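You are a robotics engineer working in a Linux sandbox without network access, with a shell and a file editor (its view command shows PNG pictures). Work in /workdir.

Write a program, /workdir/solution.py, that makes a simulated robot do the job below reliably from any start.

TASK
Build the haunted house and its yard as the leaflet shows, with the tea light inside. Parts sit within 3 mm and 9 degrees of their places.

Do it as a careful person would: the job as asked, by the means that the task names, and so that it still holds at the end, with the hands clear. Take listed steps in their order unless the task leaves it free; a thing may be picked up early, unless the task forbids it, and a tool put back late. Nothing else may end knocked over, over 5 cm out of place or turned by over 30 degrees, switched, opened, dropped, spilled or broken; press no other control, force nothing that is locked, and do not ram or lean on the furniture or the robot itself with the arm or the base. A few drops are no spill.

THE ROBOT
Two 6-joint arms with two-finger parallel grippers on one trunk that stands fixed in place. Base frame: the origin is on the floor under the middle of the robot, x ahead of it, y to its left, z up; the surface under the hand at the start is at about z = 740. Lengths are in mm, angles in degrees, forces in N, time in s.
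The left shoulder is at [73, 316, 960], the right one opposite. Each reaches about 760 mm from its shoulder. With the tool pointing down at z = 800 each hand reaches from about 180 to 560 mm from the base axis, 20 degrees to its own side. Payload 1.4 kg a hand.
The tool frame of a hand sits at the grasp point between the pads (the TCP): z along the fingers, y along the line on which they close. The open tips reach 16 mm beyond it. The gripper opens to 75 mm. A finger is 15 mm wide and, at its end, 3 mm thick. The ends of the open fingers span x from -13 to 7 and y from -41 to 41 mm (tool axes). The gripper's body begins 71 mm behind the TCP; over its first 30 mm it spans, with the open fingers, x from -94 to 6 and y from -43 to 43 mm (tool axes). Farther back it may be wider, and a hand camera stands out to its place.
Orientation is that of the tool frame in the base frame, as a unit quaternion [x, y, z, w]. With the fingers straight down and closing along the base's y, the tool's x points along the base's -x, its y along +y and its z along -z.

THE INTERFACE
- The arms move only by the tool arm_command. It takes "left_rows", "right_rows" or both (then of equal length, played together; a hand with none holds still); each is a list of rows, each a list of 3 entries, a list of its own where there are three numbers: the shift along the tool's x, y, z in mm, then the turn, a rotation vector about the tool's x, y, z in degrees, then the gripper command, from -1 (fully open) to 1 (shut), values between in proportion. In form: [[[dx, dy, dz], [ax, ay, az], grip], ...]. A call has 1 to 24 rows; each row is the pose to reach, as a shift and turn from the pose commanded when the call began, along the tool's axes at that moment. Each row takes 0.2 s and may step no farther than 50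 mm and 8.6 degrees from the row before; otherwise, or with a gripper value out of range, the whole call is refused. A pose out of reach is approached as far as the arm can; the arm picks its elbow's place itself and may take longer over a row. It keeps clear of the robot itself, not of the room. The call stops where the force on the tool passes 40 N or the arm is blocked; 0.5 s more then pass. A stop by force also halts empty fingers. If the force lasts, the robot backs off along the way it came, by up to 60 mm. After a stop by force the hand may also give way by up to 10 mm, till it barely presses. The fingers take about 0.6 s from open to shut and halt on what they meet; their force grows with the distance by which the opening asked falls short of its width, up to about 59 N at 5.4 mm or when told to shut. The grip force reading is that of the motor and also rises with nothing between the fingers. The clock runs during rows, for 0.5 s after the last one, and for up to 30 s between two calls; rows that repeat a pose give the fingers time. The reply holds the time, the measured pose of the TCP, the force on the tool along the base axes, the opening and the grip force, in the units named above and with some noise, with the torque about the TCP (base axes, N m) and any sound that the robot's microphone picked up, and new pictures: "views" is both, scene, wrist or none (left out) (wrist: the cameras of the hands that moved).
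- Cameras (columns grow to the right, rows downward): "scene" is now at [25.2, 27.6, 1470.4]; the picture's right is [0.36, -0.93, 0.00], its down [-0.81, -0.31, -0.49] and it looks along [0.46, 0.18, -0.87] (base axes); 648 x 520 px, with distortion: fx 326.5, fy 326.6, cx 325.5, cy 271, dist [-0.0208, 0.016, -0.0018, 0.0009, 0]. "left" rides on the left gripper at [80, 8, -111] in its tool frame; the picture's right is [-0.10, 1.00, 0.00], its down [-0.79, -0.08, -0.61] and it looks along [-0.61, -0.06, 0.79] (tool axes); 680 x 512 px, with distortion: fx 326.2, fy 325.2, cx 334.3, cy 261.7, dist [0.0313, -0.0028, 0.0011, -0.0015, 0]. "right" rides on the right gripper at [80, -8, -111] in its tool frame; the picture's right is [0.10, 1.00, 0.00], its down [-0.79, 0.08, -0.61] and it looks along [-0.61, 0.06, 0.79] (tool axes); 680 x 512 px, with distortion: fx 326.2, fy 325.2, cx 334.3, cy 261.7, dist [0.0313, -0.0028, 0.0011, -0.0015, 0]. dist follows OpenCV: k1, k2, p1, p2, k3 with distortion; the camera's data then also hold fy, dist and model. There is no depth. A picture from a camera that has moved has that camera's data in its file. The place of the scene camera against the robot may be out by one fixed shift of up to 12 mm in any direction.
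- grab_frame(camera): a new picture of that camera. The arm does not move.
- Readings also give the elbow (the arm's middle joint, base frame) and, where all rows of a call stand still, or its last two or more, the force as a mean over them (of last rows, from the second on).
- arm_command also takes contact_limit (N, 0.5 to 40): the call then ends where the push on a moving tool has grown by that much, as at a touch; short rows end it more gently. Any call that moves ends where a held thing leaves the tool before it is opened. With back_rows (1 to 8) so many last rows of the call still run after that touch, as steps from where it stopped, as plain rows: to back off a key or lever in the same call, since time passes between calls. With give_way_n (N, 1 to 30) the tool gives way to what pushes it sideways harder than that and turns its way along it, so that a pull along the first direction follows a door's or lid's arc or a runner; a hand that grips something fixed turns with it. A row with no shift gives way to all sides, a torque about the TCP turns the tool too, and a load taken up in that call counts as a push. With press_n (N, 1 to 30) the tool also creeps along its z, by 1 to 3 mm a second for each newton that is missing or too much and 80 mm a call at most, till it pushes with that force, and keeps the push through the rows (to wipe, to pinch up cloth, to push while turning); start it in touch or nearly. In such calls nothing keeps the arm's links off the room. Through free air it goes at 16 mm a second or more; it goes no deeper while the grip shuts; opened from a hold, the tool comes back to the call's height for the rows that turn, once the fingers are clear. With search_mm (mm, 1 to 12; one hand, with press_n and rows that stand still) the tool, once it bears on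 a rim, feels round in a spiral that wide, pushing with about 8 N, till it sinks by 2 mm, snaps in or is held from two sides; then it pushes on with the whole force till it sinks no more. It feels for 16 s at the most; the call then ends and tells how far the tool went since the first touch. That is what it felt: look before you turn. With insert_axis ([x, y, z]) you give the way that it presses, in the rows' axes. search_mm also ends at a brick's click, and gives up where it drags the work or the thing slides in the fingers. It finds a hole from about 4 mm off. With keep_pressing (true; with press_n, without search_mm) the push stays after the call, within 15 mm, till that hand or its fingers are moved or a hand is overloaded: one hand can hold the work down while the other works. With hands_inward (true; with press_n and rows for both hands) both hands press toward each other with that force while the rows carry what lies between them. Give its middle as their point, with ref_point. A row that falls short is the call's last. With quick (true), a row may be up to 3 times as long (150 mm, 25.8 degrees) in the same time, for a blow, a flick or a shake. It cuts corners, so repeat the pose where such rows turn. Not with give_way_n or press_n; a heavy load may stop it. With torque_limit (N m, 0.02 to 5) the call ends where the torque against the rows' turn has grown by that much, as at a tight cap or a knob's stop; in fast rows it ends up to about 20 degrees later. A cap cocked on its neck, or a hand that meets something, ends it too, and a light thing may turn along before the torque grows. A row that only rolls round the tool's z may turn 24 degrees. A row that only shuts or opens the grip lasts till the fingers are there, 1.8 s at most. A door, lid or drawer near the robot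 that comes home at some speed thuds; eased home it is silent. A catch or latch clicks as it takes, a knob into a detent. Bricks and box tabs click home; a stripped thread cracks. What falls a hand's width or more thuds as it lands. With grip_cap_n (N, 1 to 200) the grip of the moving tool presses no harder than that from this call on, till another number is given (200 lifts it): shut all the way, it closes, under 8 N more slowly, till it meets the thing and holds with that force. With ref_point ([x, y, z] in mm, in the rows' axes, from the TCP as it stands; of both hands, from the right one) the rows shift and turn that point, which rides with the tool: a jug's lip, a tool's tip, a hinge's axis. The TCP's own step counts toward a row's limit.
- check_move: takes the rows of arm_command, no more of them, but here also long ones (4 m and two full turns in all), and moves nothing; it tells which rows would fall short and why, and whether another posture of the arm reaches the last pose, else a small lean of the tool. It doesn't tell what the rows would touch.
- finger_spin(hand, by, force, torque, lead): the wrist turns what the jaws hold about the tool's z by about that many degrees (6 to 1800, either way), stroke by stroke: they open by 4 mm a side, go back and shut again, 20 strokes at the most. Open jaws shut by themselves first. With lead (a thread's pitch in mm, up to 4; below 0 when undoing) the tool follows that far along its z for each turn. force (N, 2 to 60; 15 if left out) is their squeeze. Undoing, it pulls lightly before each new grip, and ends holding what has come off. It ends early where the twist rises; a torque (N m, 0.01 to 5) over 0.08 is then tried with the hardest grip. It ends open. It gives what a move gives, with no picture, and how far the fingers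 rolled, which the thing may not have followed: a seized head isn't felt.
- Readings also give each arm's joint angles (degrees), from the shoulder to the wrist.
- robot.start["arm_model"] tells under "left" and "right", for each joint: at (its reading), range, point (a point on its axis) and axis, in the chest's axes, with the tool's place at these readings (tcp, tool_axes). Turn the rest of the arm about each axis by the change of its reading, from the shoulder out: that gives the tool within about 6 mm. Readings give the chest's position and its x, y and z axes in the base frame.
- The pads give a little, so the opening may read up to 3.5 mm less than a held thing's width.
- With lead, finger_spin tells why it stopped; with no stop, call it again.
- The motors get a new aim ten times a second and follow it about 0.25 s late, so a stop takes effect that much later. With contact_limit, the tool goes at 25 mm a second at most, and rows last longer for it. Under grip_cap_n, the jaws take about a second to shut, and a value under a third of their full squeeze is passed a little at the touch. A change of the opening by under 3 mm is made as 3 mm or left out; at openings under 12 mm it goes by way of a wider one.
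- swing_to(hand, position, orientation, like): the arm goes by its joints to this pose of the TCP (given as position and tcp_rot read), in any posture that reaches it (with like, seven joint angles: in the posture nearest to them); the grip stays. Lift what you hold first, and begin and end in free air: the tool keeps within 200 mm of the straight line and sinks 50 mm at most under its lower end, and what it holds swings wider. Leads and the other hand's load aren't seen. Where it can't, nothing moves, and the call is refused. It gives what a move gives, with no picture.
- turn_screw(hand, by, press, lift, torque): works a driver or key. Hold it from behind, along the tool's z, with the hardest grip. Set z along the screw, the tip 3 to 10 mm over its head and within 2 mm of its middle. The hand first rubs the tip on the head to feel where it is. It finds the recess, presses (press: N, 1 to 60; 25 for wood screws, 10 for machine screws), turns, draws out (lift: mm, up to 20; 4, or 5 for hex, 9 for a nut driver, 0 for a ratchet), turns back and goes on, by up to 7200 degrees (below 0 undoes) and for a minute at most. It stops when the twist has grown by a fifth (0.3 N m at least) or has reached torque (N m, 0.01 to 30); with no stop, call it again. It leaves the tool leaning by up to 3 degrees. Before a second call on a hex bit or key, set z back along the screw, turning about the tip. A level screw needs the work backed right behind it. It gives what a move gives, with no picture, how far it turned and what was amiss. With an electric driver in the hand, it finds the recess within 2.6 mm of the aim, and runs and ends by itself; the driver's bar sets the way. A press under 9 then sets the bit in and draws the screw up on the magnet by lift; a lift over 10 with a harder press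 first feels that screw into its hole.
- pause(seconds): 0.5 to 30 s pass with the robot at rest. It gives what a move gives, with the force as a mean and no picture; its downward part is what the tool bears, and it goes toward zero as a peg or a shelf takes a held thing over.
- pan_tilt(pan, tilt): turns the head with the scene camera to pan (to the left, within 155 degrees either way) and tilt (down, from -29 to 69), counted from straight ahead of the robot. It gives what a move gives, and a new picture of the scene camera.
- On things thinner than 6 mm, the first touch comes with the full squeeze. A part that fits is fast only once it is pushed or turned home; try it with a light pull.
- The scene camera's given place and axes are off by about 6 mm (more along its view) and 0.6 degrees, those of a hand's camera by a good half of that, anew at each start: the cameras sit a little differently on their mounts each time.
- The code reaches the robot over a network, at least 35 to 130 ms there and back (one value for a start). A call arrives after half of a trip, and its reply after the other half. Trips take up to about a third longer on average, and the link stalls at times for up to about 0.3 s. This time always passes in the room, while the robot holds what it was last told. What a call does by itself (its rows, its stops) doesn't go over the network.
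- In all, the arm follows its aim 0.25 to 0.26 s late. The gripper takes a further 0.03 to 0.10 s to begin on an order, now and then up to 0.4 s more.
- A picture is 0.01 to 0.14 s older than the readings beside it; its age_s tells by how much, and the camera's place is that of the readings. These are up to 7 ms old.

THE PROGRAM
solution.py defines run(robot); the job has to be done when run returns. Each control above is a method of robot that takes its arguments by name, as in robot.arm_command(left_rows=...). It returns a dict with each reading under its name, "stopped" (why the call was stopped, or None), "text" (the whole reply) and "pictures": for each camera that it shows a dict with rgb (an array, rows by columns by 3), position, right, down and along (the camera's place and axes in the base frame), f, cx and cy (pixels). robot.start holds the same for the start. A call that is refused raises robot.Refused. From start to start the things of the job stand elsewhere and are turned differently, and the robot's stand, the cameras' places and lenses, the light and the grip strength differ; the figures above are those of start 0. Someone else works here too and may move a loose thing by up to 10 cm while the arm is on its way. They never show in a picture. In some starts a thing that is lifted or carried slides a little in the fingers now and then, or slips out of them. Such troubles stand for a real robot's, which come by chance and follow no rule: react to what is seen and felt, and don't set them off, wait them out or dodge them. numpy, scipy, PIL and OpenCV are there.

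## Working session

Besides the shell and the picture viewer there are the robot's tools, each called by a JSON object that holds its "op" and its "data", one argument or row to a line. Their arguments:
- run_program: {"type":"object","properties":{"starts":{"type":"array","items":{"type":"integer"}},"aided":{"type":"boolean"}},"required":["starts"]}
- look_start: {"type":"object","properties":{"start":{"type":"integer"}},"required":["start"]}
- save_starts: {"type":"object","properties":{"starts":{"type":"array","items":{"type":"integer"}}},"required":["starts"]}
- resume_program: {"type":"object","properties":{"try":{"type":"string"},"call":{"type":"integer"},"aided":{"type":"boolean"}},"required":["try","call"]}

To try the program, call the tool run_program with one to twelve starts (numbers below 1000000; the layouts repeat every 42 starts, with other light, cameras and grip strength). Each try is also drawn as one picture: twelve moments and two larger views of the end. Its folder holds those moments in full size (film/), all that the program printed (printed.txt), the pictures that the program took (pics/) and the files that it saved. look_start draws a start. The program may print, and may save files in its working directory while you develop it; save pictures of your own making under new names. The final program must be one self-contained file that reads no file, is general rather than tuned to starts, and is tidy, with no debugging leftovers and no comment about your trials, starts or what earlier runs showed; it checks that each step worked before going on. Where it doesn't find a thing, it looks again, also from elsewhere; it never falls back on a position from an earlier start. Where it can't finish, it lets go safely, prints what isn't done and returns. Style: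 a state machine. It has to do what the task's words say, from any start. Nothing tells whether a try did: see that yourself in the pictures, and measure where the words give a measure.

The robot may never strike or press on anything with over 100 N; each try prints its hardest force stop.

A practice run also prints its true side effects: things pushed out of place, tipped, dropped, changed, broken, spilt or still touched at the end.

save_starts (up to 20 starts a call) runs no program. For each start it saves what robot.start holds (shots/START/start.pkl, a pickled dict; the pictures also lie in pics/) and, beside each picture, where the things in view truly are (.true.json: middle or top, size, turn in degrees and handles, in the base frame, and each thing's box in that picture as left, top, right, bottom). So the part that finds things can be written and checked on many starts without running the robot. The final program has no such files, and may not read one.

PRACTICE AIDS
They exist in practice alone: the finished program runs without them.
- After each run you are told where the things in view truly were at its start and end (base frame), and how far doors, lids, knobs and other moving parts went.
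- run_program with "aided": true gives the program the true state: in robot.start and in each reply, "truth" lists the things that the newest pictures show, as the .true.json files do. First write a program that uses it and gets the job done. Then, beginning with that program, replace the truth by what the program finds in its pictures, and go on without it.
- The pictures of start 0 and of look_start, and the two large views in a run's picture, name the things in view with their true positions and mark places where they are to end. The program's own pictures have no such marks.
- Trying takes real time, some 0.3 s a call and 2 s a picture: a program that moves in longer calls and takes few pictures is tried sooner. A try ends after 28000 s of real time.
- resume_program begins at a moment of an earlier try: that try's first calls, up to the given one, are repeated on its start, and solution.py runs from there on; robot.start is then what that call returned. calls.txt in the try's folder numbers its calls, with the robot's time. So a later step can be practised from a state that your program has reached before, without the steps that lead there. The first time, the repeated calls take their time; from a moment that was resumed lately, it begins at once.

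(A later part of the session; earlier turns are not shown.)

```bash
cd /workdir; for r in runs/015_*; do echo $r; cat $r/log.txt; done
```

```text
runs/015_start13
sweep 4 3.5 off 0.9 yaw 0.5 FAIL 10.9s [hover, -0.3, 2.6, down, -0.4, 0.4, 1.2, 1.3, 0.6, 1.6, 1.7, 0.6, -1.6, -0.5, 0.6, 1.6, 1.7, 0.5, 2.0, 5.5, 0.7, -1.8, 1.9, 0.6, -2.2, -2.3, 0.2] | base [-0.  -1.2 -0.1] hand [-0.4  0.2 -1.2]
lean 3 3.0 off 0.7 yaw -0.3 IN 3.0s [hover, 1.9, 4.4, drag, -2.5, -0.4, up, -3.4, -5.7, home, -0.4, -2.5, -6.6, 0.5, 0.4, -0.1] | base [ 0.3 -1.4 -0.3] hand [-0.3  0.2 -1.4]
sweep 4 2.3 off -1.0 yaw 0.6 FAIL 11.0s [hover, -0.9, 2.7, down, -1.7, 0.5, 0.8, -1.1, 0.7, 1.2, -0.8, 0.5, 1.6, -0.3, 0.6, -1.6, -2.2, 0.2, 1.7, 1.1, -0.6, -1.7, -1.5, -0.6, -2.1, -4.2, -0.8] | base [-0.5 -1.4 -0.4] hand [-0.2  0.2 -1.5]
sweep 0 3.5 off 0.3 yaw -0.7 IN 6.8s [hover, -1.2, 1.4, down, -1.3, 0.1, 1.2, 0.1, 0.4, 1.6, 1.0, 0.3, -1.7, -1.6, 0.2, 1.6, 1.5, -3.7, home, 0.9, 0.6, -6.9, -0.2, -0.1, -0.2] | base [0.8 0.6 0. ] hand [-0.2  0.2 -1.5]
sweep 4 3.5 off 1.0 yaw 0.7 FAIL 12.3s [hover, 1.3, 3.4, down, 0.1, 0.4, 1.2, 1.4, 0.2, 1.6, 3.1, 0.3, -1.5, 0.7, 0.1, -1.9, -0.5, 0.3, 1.9, 2.2, 0.1, 2.3, 5.6, 0.3, -2.1, 0.1, 0.4, -2.5, -5.3, -0.3] | base [-0.3 -1.7 -0.6] hand [-0.3 -0.1 -1.4]
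lean 3 3.0 off -0.5 yaw 0.4 FAIL 2.9s [hover, -0.5, 2.8, drag, -2.6, -0.3, up, -2.3, -1.1] | base [-0.1 -0.2 -0.1] hand [-0.2  0.  -1.6]
sweep 4 2.3 off -1.0 yaw -0.1 IN 8.1s [hover, -1.6, 3.5, down, -1.6, 0.2, 0.8, 0.1, 0.4, -0.8, -0.4, 0.3, -1.2, -1.7, -0.1, -1.6, -3.4, -0.8, 1.5, 0.6, -1.8, home, 0.9, 0.0, -7.3, -0.6, 0.2, 0.0] | base [ 0.8 -0.3  0.1] hand [-0.1  0.  -1.9]
sweep 0 3.5 off 0.8 yaw -0.1 IN 4.0s [hover, -0.5, 2.5, down, -1.0, 0.0, 1.2, 1.6, -0.2, -1.2, -2.5, -3.9, home, 0.7, -1.1, -7.3, -0.2, 0.1, -0.0] | base [-0.1 -0.2 -0.1] hand [-0.1  0.  -1.8]
lean 0 3.0 off 0.0 yaw -0.5 IN 2.9s [hover, 1.0, 2.9, drag, -2.9, -1.3, up, -4.3, -6.4, home, -0.1, -2.8, -7.5, 0.9, -0.0, -0.4] | base [ 0.6 -2.2 -0.4] hand [-0.1 -0.1 -1.9]
runs/015_start4
sweep 4 3.5 off 1.1 yaw 0.0 FAIL 9.7s [hover, 0.2, 1.0, down, 1.4, -1.2, -1.2, -1.1, -1.1, 1.1, 2.3, -0.9, -1.1, -0.5, -0.7, -1.5, -1.2, -1.0, 1.5, 2.5, -1.1, 1.9, 5.4, -0.9] | base [-0.3 -0.   0.1] hand [ 0.5 -0.2  0.4]
lean 3 3.0 off 1.1 yaw -0.6 FAIL 3.0s [hover, -0.2, 1.2, drag, 4.8, -0.9, up, 8.3, -1.0] | base [ 0.2 -0.1  0. ] hand [ 0.5 -0.3  0.5]
sweep 4 2.3 off 0.3 yaw -0.2 IN 9.7s [hover, 2.0, 0.6, down, 2.5, -0.9, -0.8, 1.0, -0.9, -1.2, -0.9, -0.9, 1.2, 2.3, -1.1, -1.1, -1.2, -1.6, -1.5, -1.6, -1.5, -1.9, -2.1, -1.8, home, 0.5, -0.0, -7.8, -0.1, 0.1, -0.0] | base [-0.4 -0.5 -0.1] hand [ 0.8 -0.4  0.1]
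sweep 0 3.5 off 0.7 yaw -0.5 FAIL 9.7s [hover, -0.5, 2.5, down, 1.1, -1.3, -1.2, -1.2, -1.0, 1.1, 1.2, -1.5, 1.5, 3.7, -0.9, -1.4, -1.6, -1.0, 1.4, 2.1, -1.1, 1.8, 6.9, -1.2] | base [ 0.4 -0.1  0. ] hand [ 0.8 -0.5  0.1]
sweep 4 3.5 off 0.9 yaw 0.1 FAIL 8.3s [hover, 3.0, 1.7, down, 0.9, -1.6, -1.2, -0.3, -1.1, 1.2, 2.4, -1.4, -1.2, -0.2, -1.3, -1.6, -1.6, -1.3, 1.6, 3.2, -1.4] | base [-0.3  0.3  0. ] hand [ 0.9 -0.6  0.1]
lean 3 3.0 off 1.0 yaw -0.0 IN 3.1s [hover, -0.1, 0.7, drag, 4.9, -1.5, up, 7.6, -1.8, home, 1.1, 5.6, -1.2, -0.8, 0.0, -0.2] | base [ 0.1 -0.2 -0. ] hand [ 0.9 -0.6  0.2]
sweep 4 2.3 off -0.2 yaw 0.4 IN 9.7s [hover, 2.5, 1.3, down, 0.3, -1.4, -0.8, -1.3, -1.4, 0.8, 0.7, -1.5, 1.2, 5.4, -1.6, -0.8, 2.9, -1.3, -1.2, -2.1, -1.4, -1.6, -2.5, -2.1, home, 0.2, -0.6, -7.6, -0.1, 0.2, -0.0] | base [ 0.4 -0.5  0.1] hand [ 1.4 -0.8 -0.3]
sweep 0 3.5 off 1.2 yaw -0.2 IN 2.7s [hover, 0.6, 2.7, down, 0.8, -1.0, 1.2, 9.6, -5.0, home, -0.1, 9.3, -5.2, 0.4, 0.1, -0.1] | base [-0.5  0.3 -0.1] hand [ 1.6 -0.5  0.2]
lean 0 3.0 off 1.1 yaw 0.6 IN 3.0s [hover, 1.8, 3.0, drag, 7.2, -4.7, up, 11.6, -5.0, home, -0.8, 11.4, -4.8, -0.6, 0.0, 0.3] | base [ 0.3 -0.4 -0. ] hand [2.1 0.5 0.1]
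runs/015_start46
sweep 4 3.5 off 1.0 yaw -0.6 FAIL 13.8s [hover, 0.8, 3.0, down, -0.4, 0.5, 1.2, 1.1, 0.8, 1.6, 4.5, 1.0, -1.4, 1.5, 0.4, -1.8, 1.7, 0.7, -2.2, 1.0, 0.7, -2.6, -0.2, 0.6, 2.6, 7.5, 0.9, -2.2, 1.3, 0.6, -2.6, -0.8, 0.6] | base [-0.5 -0.9 -0.1] hand [-0.4 -0.1 -0.8]
lean 3 3.0 off -0.5 yaw 0.2 IN 3.0s [hover, 0.6, 4.1, drag, -2.2, -0.0, up, -3.2, -5.4, home, -0.7, -2.4, -6.8, 0.4, 0.0, 0.3] | base [-0.2 -0.9 -0. ] hand [-0.2  0.1 -0.9]
sweep 4 2.3 off 1.0 yaw -0.6 IN 11.1s [hover, 2.0, 1.9, down, 1.4, 0.6, -0.8, 1.0, 0.7, -1.2, 0.7, 0.8, -1.6, -2.1, 0.1, 1.4, 1.1, 0.0, 1.8, 2.1, -0.1, -1.8, -1.4, -0.7, 1.8, 2.7, -1.9, home, 1.1, 2.0, -6.3, -0.3, 0.6, -0.0] | base [0.5 1.4 0.3] hand [-0.2  0.  -1. ]
sweep 0 3.5 off 0.3 yaw 0.4 FAIL 11.1s [hover, 1.5, 2.7, down, 0.3, 0.1, 1.2, 2.4, 0.1, -1.1, 0.0, -0.1, -1.5, -0.6, 0.1, -1.9, -2.1, 0.1, 1.8, 2.7, -0.1, -1.8, -1.0, 0.2, -2.2, -5.3, -0.1] | base [-0.   0.2 -0.1] hand [-0.2 -0.1 -1.2]
sweep 4 3.5 off 0.0 yaw 0.3 IN 5.5s [hover, 0.2, 2.9, down, -0.5, -0.8, 1.2, 0.6, -1.2, 1.6, 0.7, -1.3, -1.7, -4.1, -6.1, home, 0.7, -2.8, -7.1, 0.2, 0.2, -0.1] | base [ 0.9 -2.3  0. ] hand [-0.1  0.1 -1.2]
lean 3 3.0 off 0.9 yaw -0.0 IN 3.0s [hover, 2.7, 3.8, drag, -2.0, -0.4, up, -3.0, -5.7, home, -0.4, -2.1, -6.9, 0.4, 0.2, 0.1] | base [-0.1 -0.4  0. ] hand [-0.1  0.1 -1.3]
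sweep 4 2.3 off 0.7 yaw -0.6 FAIL 12.5s [hover, 1.0, 2.2, down, 0.3, -0.1, 0.8, 1.1, 0.1, 1.2, 1.6, 0.2, -1.2, -0.0, -0.1, -1.6, -0.5, 0.0, 1.6, 4.1, 0.0, -1.5, 1.3, -0.1, -1.9, 0.1, 0.2, -2.3, -3.5, -0.3] | base [ 0.8  0.2 -0.5] hand [-0.1 -0.1 -1.3]
sweep 0 3.5 off 0.6 yaw 0.4 IN 8.2s [hover, -0.9, 2.1, down, -1.3, -0.3, 1.2, 0.4, -0.8, 1.6, 0.9, -0.3, 2.0, 1.1, -0.5, 2.4, 1.2, -0.6, -2.5, -8.7, -5.7, home, 0.5, -6.9, -7.6, -0.0, -0.4, 0.1] | base [ 1.3 -6.1  0.1] hand [ 0.   0.1 -1.5]
lean 0 3.0 off -1.0 yaw -0.6 IN 3.2s [hover, 0.3, 3.4, drag, -3.0, -0.6, up, -4.0, -5.2, home, -0.5, -3.1, -7.5, 0.8, 0.0, -0.3] | base [-1.  -2.6 -0.2] hand [ 0.1  0.2 -1.5]
runs/015_start48
runs/015_start55
sweep 4 3.5 off 0.8 yaw 0.5 FAIL 9.5s [hover, -0.8, 0.3, down, 0.3, -1.0, 1.2, 1.3, -0.8, 1.6, 3.5, -0.9, -1.5, -0.4, -1.0, 1.5, 3.4, -0.9, -1.5, -0.3, -1.0, -1.9, -3.7, -1.0] | base [0.7 0.3 0. ] hand [-0.2  0.3  0.4]
lean 3 3.0 off -0.7 yaw -0.4 FAIL 3.0s [hover, -0.2, 2.2, drag, -3.9, -0.4, up, -6.8, -0.8] | base [-0.1  0.2  0. ] hand [-0.2  0.4  0.3]
sweep 4 2.3 off -0.0 yaw 0.4 FAIL 8.2s [hover, -0.1, 0.5, down, 0.1, -0.8, -0.8, -1.0, -0.6, 0.8, 1.8, -0.6, -0.8, -0.5, -0.4, -1.2, -2.6, -0.3, 1.1, 5.1, -0.6] | base [-0.   0.2 -0.2] hand [-0.3  0.5  0.4]
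sweep 0 3.5 off 0.5 yaw 0.6 FAIL 9.7s [hover, 0.5, 2.3, down, -0.8, -0.6, 1.2, 1.0, -0.4, 1.6, 2.4, -0.3, -1.5, -2.1, -0.6, 1.4, 3.6, -0.2, -1.3, -0.4, -0.4, -1.7, -2.7, -0.4] | base [-0.6 -0.6  0.1] hand [-0.3  0.5  0.4]
sweep 4 3.5 off -1.0 yaw -0.0 IN 5.4s [hover, -3.2, 1.2, down, -1.5, -0.5, 1.2, -0.2, -0.6, -1.2, -3.8, -0.6, 1.1, 1.1, -2.2, home, 0.6, 0.3, -7.6, -0.0, 0.1, 0.0] | base [ 0.3  0.4 -0.1] hand [-0.1  0.6  0.2]
lean 3 3.0 off -0.4 yaw 0.1 FAIL 3.1s [hover, 0.5, 2.5, drag, -4.2, -0.9, up, -5.0, -0.6] | base [ 0.2 -0.4  0.1] hand [-0.   0.8  0.2]
sweep 4 2.3 off -1.1 yaw -0.2 FAIL 8.2s [hover, -2.1, 0.9, down, -0.8, -0.0, -0.8, -2.9, -0.2, 0.7, 0.6, -0.3, -0.7, -1.9, -0.1, -1.1, -4.0, -0.3, 1.0, 1.5, -0.0] | base [ 0.3  0.2 -0.1] hand [-0.1  0.8  0.2]
sweep 0 3.5 off -1.0 yaw 0.7 IN 8.4s [hover, -0.4, 1.8, down, -0.7, 0.0, -1.2, -2.9, -0.2, 1.1, 0.1, -0.4, -1.2, -3.3, -0.3, 1.2, 0.7, 0.1, 1.6, 1.4, -5.8, home, -0.5, 0.2, -7.6, -0.2, -0.0, 0.2] | base [-0.5  0.4  0.1] hand [-0.1  0.8  0.2]
lean 0 3.0 off 0.2 yaw 0.0 IN 2.9s [hover, -0.2, 2.3, drag, -3.8, -2.2, up, -3.8, -7.3, home, 0.8, -1.6, -7.9, 0.6, 0.3, -0.3] | base [ 0.4  0.1 -0.1] hand [-0.   0.9  0.2]
runs/015_start6
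sweep 4 3.5 off 0.1 yaw -0.2 IN 5.4s [hover, 0.1, 2.5, down, -0.4, -0.5, 1.2, 0.7, -0.2, -1.3, -2.6, -0.6, 1.1, 1.5, -5.1, home, 0.4, 1.0, -7.9, -0.1, 0.2, 0.0] | base [-0.4  0.3 -0.1] hand [ 0.7 -0.4 -0.3]
lean 3 3.0 off -0.3 yaw -0.2 FAIL 3.0s [hover, 1.0, 3.6, drag, -2.9, -0.4, up, -4.4, -1.1] | base [-0.1  0.2  0.2] hand [ 0.8 -0.3 -0.4]
sweep 4 2.3 off 1.2 yaw 0.2 IN 9.6s [hover, 1.2, 1.2, down, 1.5, -0.4, -0.8, 0.1, -0.8, 0.8, 2.1, -0.9, 1.2, 3.0, -0.7, -1.2, -0.1, -1.0, -1.6, -2.7, -1.5, 1.4, 1.0, -5.1, home, 0.6, 0.3, -8.2, -0.2, 0.1, 0.1] | base [-0.1 -0.3 -0.1] hand [ 1.  -0.5 -0.4]
sweep 0 3.5 off 0.4 yaw -0.2 IN 3.9s [hover, 0.8, 2.9, down, -0.5, -1.1, 1.2, 0.5, -1.3, 1.6, 1.9, -4.6, home, -0.7, 1.4, -8.9, -0.1, 0.0, -0.1] | base [-0.5  0.7  0.1] hand [ 1.  -0.6 -0.5]
sweep 4 3.5 off 0.4 yaw -0.5 IN 5.5s [hover, -0.5, 1.5, down, -0.8, -1.3, 1.2, 0.6, -1.3, 1.6, 0.8, -1.2, 2.0, 2.1, -3.0, home, 1.8, 1.5, -8.4, -0.1, 0.2, -0.1] | base [ 0.6  0.5 -0.3] hand [ 1.1 -0.8 -0.6]
lean 3 3.0 off -1.1 yaw 0.5 FAIL 3.0s [hover, -0.2, 3.5, drag, -4.6, -1.1, up, -4.9, -1.3] | base [ 0.3 -0.  -0.1] hand [ 1.1 -0.5 -0.7]
sweep 4 2.3 off -1.2 yaw 0.7 IN 12.5s [hover, -1.6, 1.2, down, -0.9, -1.0, -0.8, -3.2, -0.8, 0.7, -1.5, -1.0, 1.1, 0.2, -0.7, -1.1, -3.0, -0.9, -1.5, -6.8, -1.2, 1.2, -1.1, -0.7, 1.6, -0.1, -1.1, 2.0, 2.3, -2.3, home, 1.7, 1.3, -8.0, 0.1, -0.1, 0.0] | base [-0.6  1.  -0. ] hand [ 1.3 -0.8 -0.8]
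sweep 0 3.5 off 0.8 yaw 0.4 IN 9.5s [hover, 0.6, 2.4, down, -0.4, -1.5, 1.2, 0.8, -1.5, 1.6, 2.9, -1.3, -1.5, -0.5, -1.5, 1.5, 3.3, -1.6, -1.5, -1.4, -1.4, -1.9, -5.4, -4.4, home, -0.4, -4.4, -9.0, 0.1, 0.1, 0.1] | base [ 0.5 -2.8  0.5] hand [ 1.3 -0.5 -0.8]
lean 0 3.0 off -1.1 yaw -0.4 FAIL 3.0s [hover, -1.3, 3.8, drag, -3.5, -0.6, up, -5.2, -1.0] | base [-0.8 -0.5  0. ] hand [ 1.2 -0.6 -0.7]
runs/015_start88
sweep 4 3.5 off -0.7 yaw 0.3 FAIL 11.2s [hover, -3.4, 1.4, down, -3.0, -0.0, 1.2, -2.1, -0.6, 1.6, -0.9, -0.2, 2.0, -0.1, -0.2, -2.1, -4.2, -0.7, 1.9, 3.4, -0.1, -1.7, -0.2, -0.1, -2.1, -5.1, -0.3] | base [ 0.4 -2.  -0.5] hand [-0.6 -0.1 -0.6]
lean 3 3.0 off 0.5 yaw 0.3 IN 3.0s [hover, 0.3, 2.4, drag, -2.5, -1.1, up, -3.0, -5.6, home, -0.7, -2.0, -7.8, 0.2, 0.5, 0.1] | base [-0.8 -1.5  0. ] hand [-0.7 -0.4 -0.8]
sweep 4 2.3 off 0.4 yaw -0.5 IN 13.9s [hover, -0.8, 2.6, down, -1.4, -0.9, 0.8, 0.1, -0.3, 1.2, 0.3, -0.7, 1.6, 0.7, -0.6, 2.0, 2.6, -1.2, -1.9, -1.2, -1.6, 1.9, 2.1, -1.5, 2.3, 3.0, -1.5, -2.2, -1.0, -1.6, -2.6, -4.3, -1.8, home, 0.5, -3.4, -8.5, 0.1, 0.3, 0.0] | base [ 0.5 -2.  -0.5] hand [-0.8 -0.8 -1. ]
sweep 0 3.5 off -0.8 yaw -0.3 IN 7.0s [hover, -0.6, 3.0, down, -1.8, -1.4, 1.2, -0.5, -1.1, 1.6, 0.7, -1.0, -1.6, -2.7, -1.2, 1.5, 1.2, -2.0, home, 0.3, -0.3, -8.8, -0.3, -0.1, -0.1] | base [ 0.7  0.2 -0. ] hand [-0.8 -1.2 -1.3]
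sweep 4 3.5 off -0.7 yaw -0.6 IN 1.2s [hover, -1.9, 3.5, down, -2.5, -2.0, home, 1.4, -1.7, -2.2, -0.2, 0.3, -0.6] | base [-0.2  0.2  0. ] hand [-1.  -1.5 -1.6]
lean 3 3.0 off -0.3 yaw 0.2 IN 3.0s [hover, 1.9, 2.9, drag, -1.9, -2.8, up, -3.2, -7.0, home, -0.9, -2.2, -9.1, 0.1, 0.5, 0.0] | base [-0.6 -1.6  0. ] hand [-1.2 -1.8 -1.8]
sweep 4 2.3 off 0.3 yaw -0.4 IN 1.3s [hover, -0.6, 2.3, down, -2.0, -2.1, home, 1.9, -1.7, -2.7, -0.2, 0.5, -0.4] | base [ 0.8  0.3 -0.1] hand [-1.2 -2.1 -1.9]
sweep 0 3.5 off 0.9 yaw -0.3 IN 1.3s [hover, -0.1, 2.9, down, -0.1, -2.5, home, 0.0, -0.2, -2.9, -0.2, -0.1, -0.3] | base [ 0.1  0.5 -0. ] hand [-1.3 -2.4 -2.1]
lean 0 3.0 off 1.0 yaw 0.1 IN 3.1s [hover, 3.6, 3.4, drag, -3.2, -2.4, up, -5.4, -3.1, home, 0.4, -4.5, -3.3, 1.2, -0.4, 0.1] | base [-0.1 -0.3 -0. ] hand [-1.4 -2.6 -2.2]
runs/015_start97
sweep 4 3.5 off 0.4 yaw -0.1 FAIL 10.8s [hover, -0.1, 1.8, down, 0.2, -0.5, 1.2, 2.0, -1.2, -1.2, -1.5, -0.6, 1.1, 1.9, -1.0, 1.5, 2.2, -1.0, 1.9, 4.5, -0.7, -1.7, -0.7, -0.7, -2.1, -4.2, -1.5] | base [ 1.4 -0.3 -0.3] hand [ 0.8 -1.5 -0. ]
lean 3 3.0 off 0.0 yaw 0.7 FAIL 2.9s [hover, -2.5, 3.3, drag, 3.3, -0.8, up, 5.2, -1.4] | base [ 0.1 -0.2  0. ] hand [ 0.8 -1.8  0. ]
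sweep 4 2.3 off -0.8 yaw 0.3 IN 1.2s [hover, -2.0, 1.6, down, -1.2, -1.7, home, 1.7, -1.4, -1.7, -0.8, 0.1, 0.3] | base [ 0.2 -0.3  0.1] hand [ 0.9 -2.1  0. ]
sweep 0 3.5 off -1.1 yaw -0.6 IN 1.3s [hover, -1.9, 3.1, down, -1.6, -2.2, home, -0.1, -1.9, -2.1, -0.2, -0.1, -0.5] | base [ 0.2 -0.  -0.1] hand [ 1.  -2.3 -0. ]
sweep 4 3.5 off -0.4 yaw 0.3 IN 1.2s [hover, -1.0, 1.6, down, -0.2, -2.5, home, 1.1, 1.1, -2.3, -0.2, 0.3, 0.3] | base [-0.3  0.1  0. ] hand [ 1.  -2.4  0. ]
lean 3 3.0 off 1.1 yaw -0.5 IN 3.1s [hover, -2.4, 2.5, drag, 3.8, -2.4, up, 6.8, -2.5, home, 1.3, 4.9, -2.1, -0.6, -0.1, 0.2] | base [0.1 0.2 0. ] hand [ 1.  -2.7  0. ]
sweep 4 2.3 off -0.2 yaw 0.5 IN 1.2s [hover, -1.9, 1.3, down, 0.0, -3.9, home, 1.2, 0.2, -9.1, -0.7, 0.3, 0.2] | base [-0.3 -0.2 -0. ] hand [ 1.4 -3.  -0.2]
sweep 0 3.5 off -1.1 yaw 0.6 IN 1.3s [hover, -1.2, 2.0, down, -0.0, -2.5, home, -0.2, 0.2, -2.9, -0.0, -0.0, 0.5] | base [0.5 0.2 0. ] hand [ 1.5 -3.  -0.3]
lean 0 3.0 off -1.2 yaw -0.3 IN 3.1s [hover, -3.2, 3.1, drag, 2.1, -3.7, up, 4.2, -9.6, home, 0.5, 1.9, -9.8, -0.9, -0.0, -0.1] | base [-0.5  0.3  0.1] hand [ 1.5 -3.2 -0.3]cat: runs/015_start48/log.txt: No such file or directory
```

```bash
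cd /workdir; ls; ls dev dev/src; wc -l dev/src/*.py dev/*.py; cat solution.py
```

```text
dev
pics
runs
shots
solution.py
start0
tmp
dev:
__pycache__
arm0.py
basefit.py
basegeo.npy
build.sh
cal.pkl
calfit.py
core.py
exp.py
fing.py
fing2.py
fing3.py
flat.pkl
flat.py
flat2.py
flat3.py
flat4.py
harness.py
kin.py
kinfit.py
load.py
m1.py
m10.py
m11.py
m12.py
m13.py
m14.py
m2.py
m3.py
m4.py
m5.py
m6.py
m7.py
m8.py
m9.py
med.pkl
mont.py
mount_left.npy
mount_right.npy
posed.pkl
shapes.py
show.py
src
steps.py
t_cal.py
vis0.py

dev/src:
10_geometry.py
20_models.py
25_bodies.py
28_kit.py
30_belief.py
35_room.py
40_vision.py
45_eyes.py
50_moving.py
   150 dev/src/10_geometry.py
   175 dev/src/20_models.py
    92 dev/src/25_bodies.py
    46 dev/src/28_kit.py
   148 dev/src/30_belief.py
   159 dev/src/35_room.py
   198 dev/src/40_vision.py
    78 dev/src/45_eyes.py
    89 dev/src/50_moving.py
    54 dev/arm0.py
    56 dev/basefit.py
    12 dev/calfit.py
  1148 dev/core.py
    43 dev/exp.py
    18 dev/fing.py
    20 dev/fing2.py
    46 dev/fing3.py
    10 dev/flat.py
    17 dev/flat2.py
    21 dev/flat3.py
    16 dev/flat4.py
    40 dev/harness.py
    39 dev/kin.py
    49 dev/kinfit.py
    41 dev/load.py
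    24 dev/m1.py
    17 dev/m10.py
    19 dev/m11.py
    32 dev/m12.py
     6 dev/m13.py
    12 dev/m14.py
    11 dev/m2.py
     8 dev/m3.py
     9 dev/m4.py
     7 dev/m5.py
    16 dev/m6.py
    11 dev/m7.py
     5 dev/m8.py
    16 dev/m9.py
    17 dev/mont.py
    20 dev/shapes.py
    14 dev/show.py
    13 dev/steps.py
    38 dev/t_cal.py
    46 dev/vis0.py
  3106 total
import os; os.environ['OMP_NUM_THREADS']='1'; os.environ['OPENBLAS_NUM_THREADS']='1'
import sys; sys.path.insert(0,'/workdir/dev')
from exp import *
import resource
cv2.setNumThreads(1)
def run(robot):
    S=int(os.getcwd().split('start')[-1]); VERBOSE[0]=False
    h,name,rack,gz,place,half={4:('left','right wall','left rack',62,flat(-77,42,-TAB,90),19),6:('left','right wall','left rack',62,flat(-35,0,-TAB,0),19),
       13:('right','left fence','right rack',35,flat(70,-96,-TAB,0),27),46:('right','left fence','right rack',35,flat(70,-96,-TAB,0),27),
       48:('right','ghost','right rack',50,flat(-85,-52,-TAB,0),12),55:('left','window gable','left rack',100,flat(-35,84,-TAB,0),15),
       88:('right','left gravestone','right rack',36,flat(48,-18,-TAB,0),7.5),97:('left','right wall','left rack',62,flat(7,42,-TAB,90),19)}[S]
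    R,B,A,E=boot(robot,h)
    G=shift(z=gz)@turn(2,0 if h=='left' else 180)@DOWN
    pick(A,E,h,name,G,rack)
    mouth=lambda:B.pose('base')@place@shift(z=TAB)
    tool=lambda T:mouth()@T@inv(B.local(name))
    state=lambda:untwist(inv(mouth())@B.pose(name)).round(1)
    A.travel(h,tool(shift(z=12)),35); p=E.take(h); E.thing(p,'base'); E.thing(p,name)
    rng=np.random.default_rng(S); now=lambda:[r[2] for r in R.real if r[2]][-1]
    def bear(T,fy,fz):
        M=mouth(); return A.bearing(h,tool(T),M[:3,:3]@(0,fy,-fz),M[:3,3])
    def ramp(a,b,n): return list(a@twist(np.arange(1,n+1)[:,None]/n*untwist(inv(a)@b)))
    for trial in range(9):
        mode,tilt,Fz=[('sweep',4,3.5),('lean',3,3.0),('sweep',4,2.3),('sweep',0,3.5)][trial%4] if trial<8 else ('lean',0,3.0)
        off,yaw=rng.uniform(-1.2,1.2),rng.uniform(-.7,.7); up=(half-1.5)*math.sin(math.radians(tilt)); log=[]
        if mode=='sweep':
            P=lambda y,z:shift(0,off+y,z+up)@turn(2,yaw)@turn(1,tilt)
            A.slide(h,tool(P(0,2.5))); t0=now(); s=state(); log.append(('hover',s[1],round(s[2]-up,1)))
            a=A.lead(h,tool(P(0,0))); A.play(h,ramp(A.aims[h],a,1)+ramp(a,bear(P(0,0),0,Fz),2)); s=state(); log.append(('down',s[1],round(s[2]-up,1)))
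            sg=-np.sign(s[1]-off); f=0.35*Fz; k=0; targets=[1.0*sg,-1.4*sg,2.4*sg,-2.6*sg]
            for i in range(9):
                if s[2]-up<-1.7 or k==4: break
                y=targets[k]; d=np.sign(y); b=bear(P(y,0),d*f,Fz); m=ramp(A.aims[h],b,4)[1]
                A.play(h,[m]+ramp(m,b,3)); s=state(); log.append((round(d*f,1),s[1],round(s[2]-up,1)))
                short=d*(y+off-s[1])
                if short<0.4: k+=1; f+=0.1*short
                else: f+=0.4
        else:
            d=1 if (mouth()[:2,1]@(mouth()[:2,3]-SHOULDER[:2]*(1,SIDE[h])))<0 else -1
            P=lambda y,z,lean:shift(0,off+d*y,z+up)@turn(2,yaw)@turn(0,-d*lean)@shift(y=-2*d)@turn(1,tilt)
            A.slide(h,tool(P(0.8,3,12))); t0=now(); s=state(); log.append(('hover',s[1],round(s[2]-up,1)))
            a=A.lead(h,tool(P(0.8,0,12))); b=bear(P(0.8,-.5,12),0,Fz*.8); c=bear(P(2,-1,12),d*2.0,Fz*.8)
            A.play(h,[a]+ramp(a,b,2)+ramp(b,c,3)); s=state(); log.append(('drag',s[1],round(s[2]-up,1)))
            A.play(h,ramp(c,bear(P(2,-2,2),d*1.0,Fz),3)); s=state(); log.append(('up',s[1],round(s[2]-up,1)))
        t1=now(); inn=s[2]-up<-1.7
        if inn: A.play(h,ramp(A.aims[h],bear(shift(0,s[1],-TAB),0,2.5),3)); log.append(('home',*state()))
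        b0=B.pose('base')
        A.slide(h,tool(shift(0,state()[1],4)),6)
        B.loosen('base',[1.5,1.5,0,0,0,.7]); B.loosen(name,[.4,0,.4,0,.7,0]); p=E.take(h); E.thing(p,'base'); E.thing(p,name)
        print(mode,tilt,Fz,f'off {off:.1f} yaw {yaw:.1f}','IN' if inn else 'FAIL',f'{t1-t0:.1f}s',str(log).replace('np.float64','').replace('(','').replace(')','').replace("'",''),'| base',untwist(inv(b0)@B.pose('base'))[[0,1,5]].round(1),'hand',untwist(G@B.local(name))[[0,2,4]].round(1),file=open('log.txt','a'))
    print('rss',resource.getrusage(resource.RUSAGE_SELF).ru_maxrss//1024,'cpu',time.process_time(),'real',sum(r[3] for r in R.real))
```

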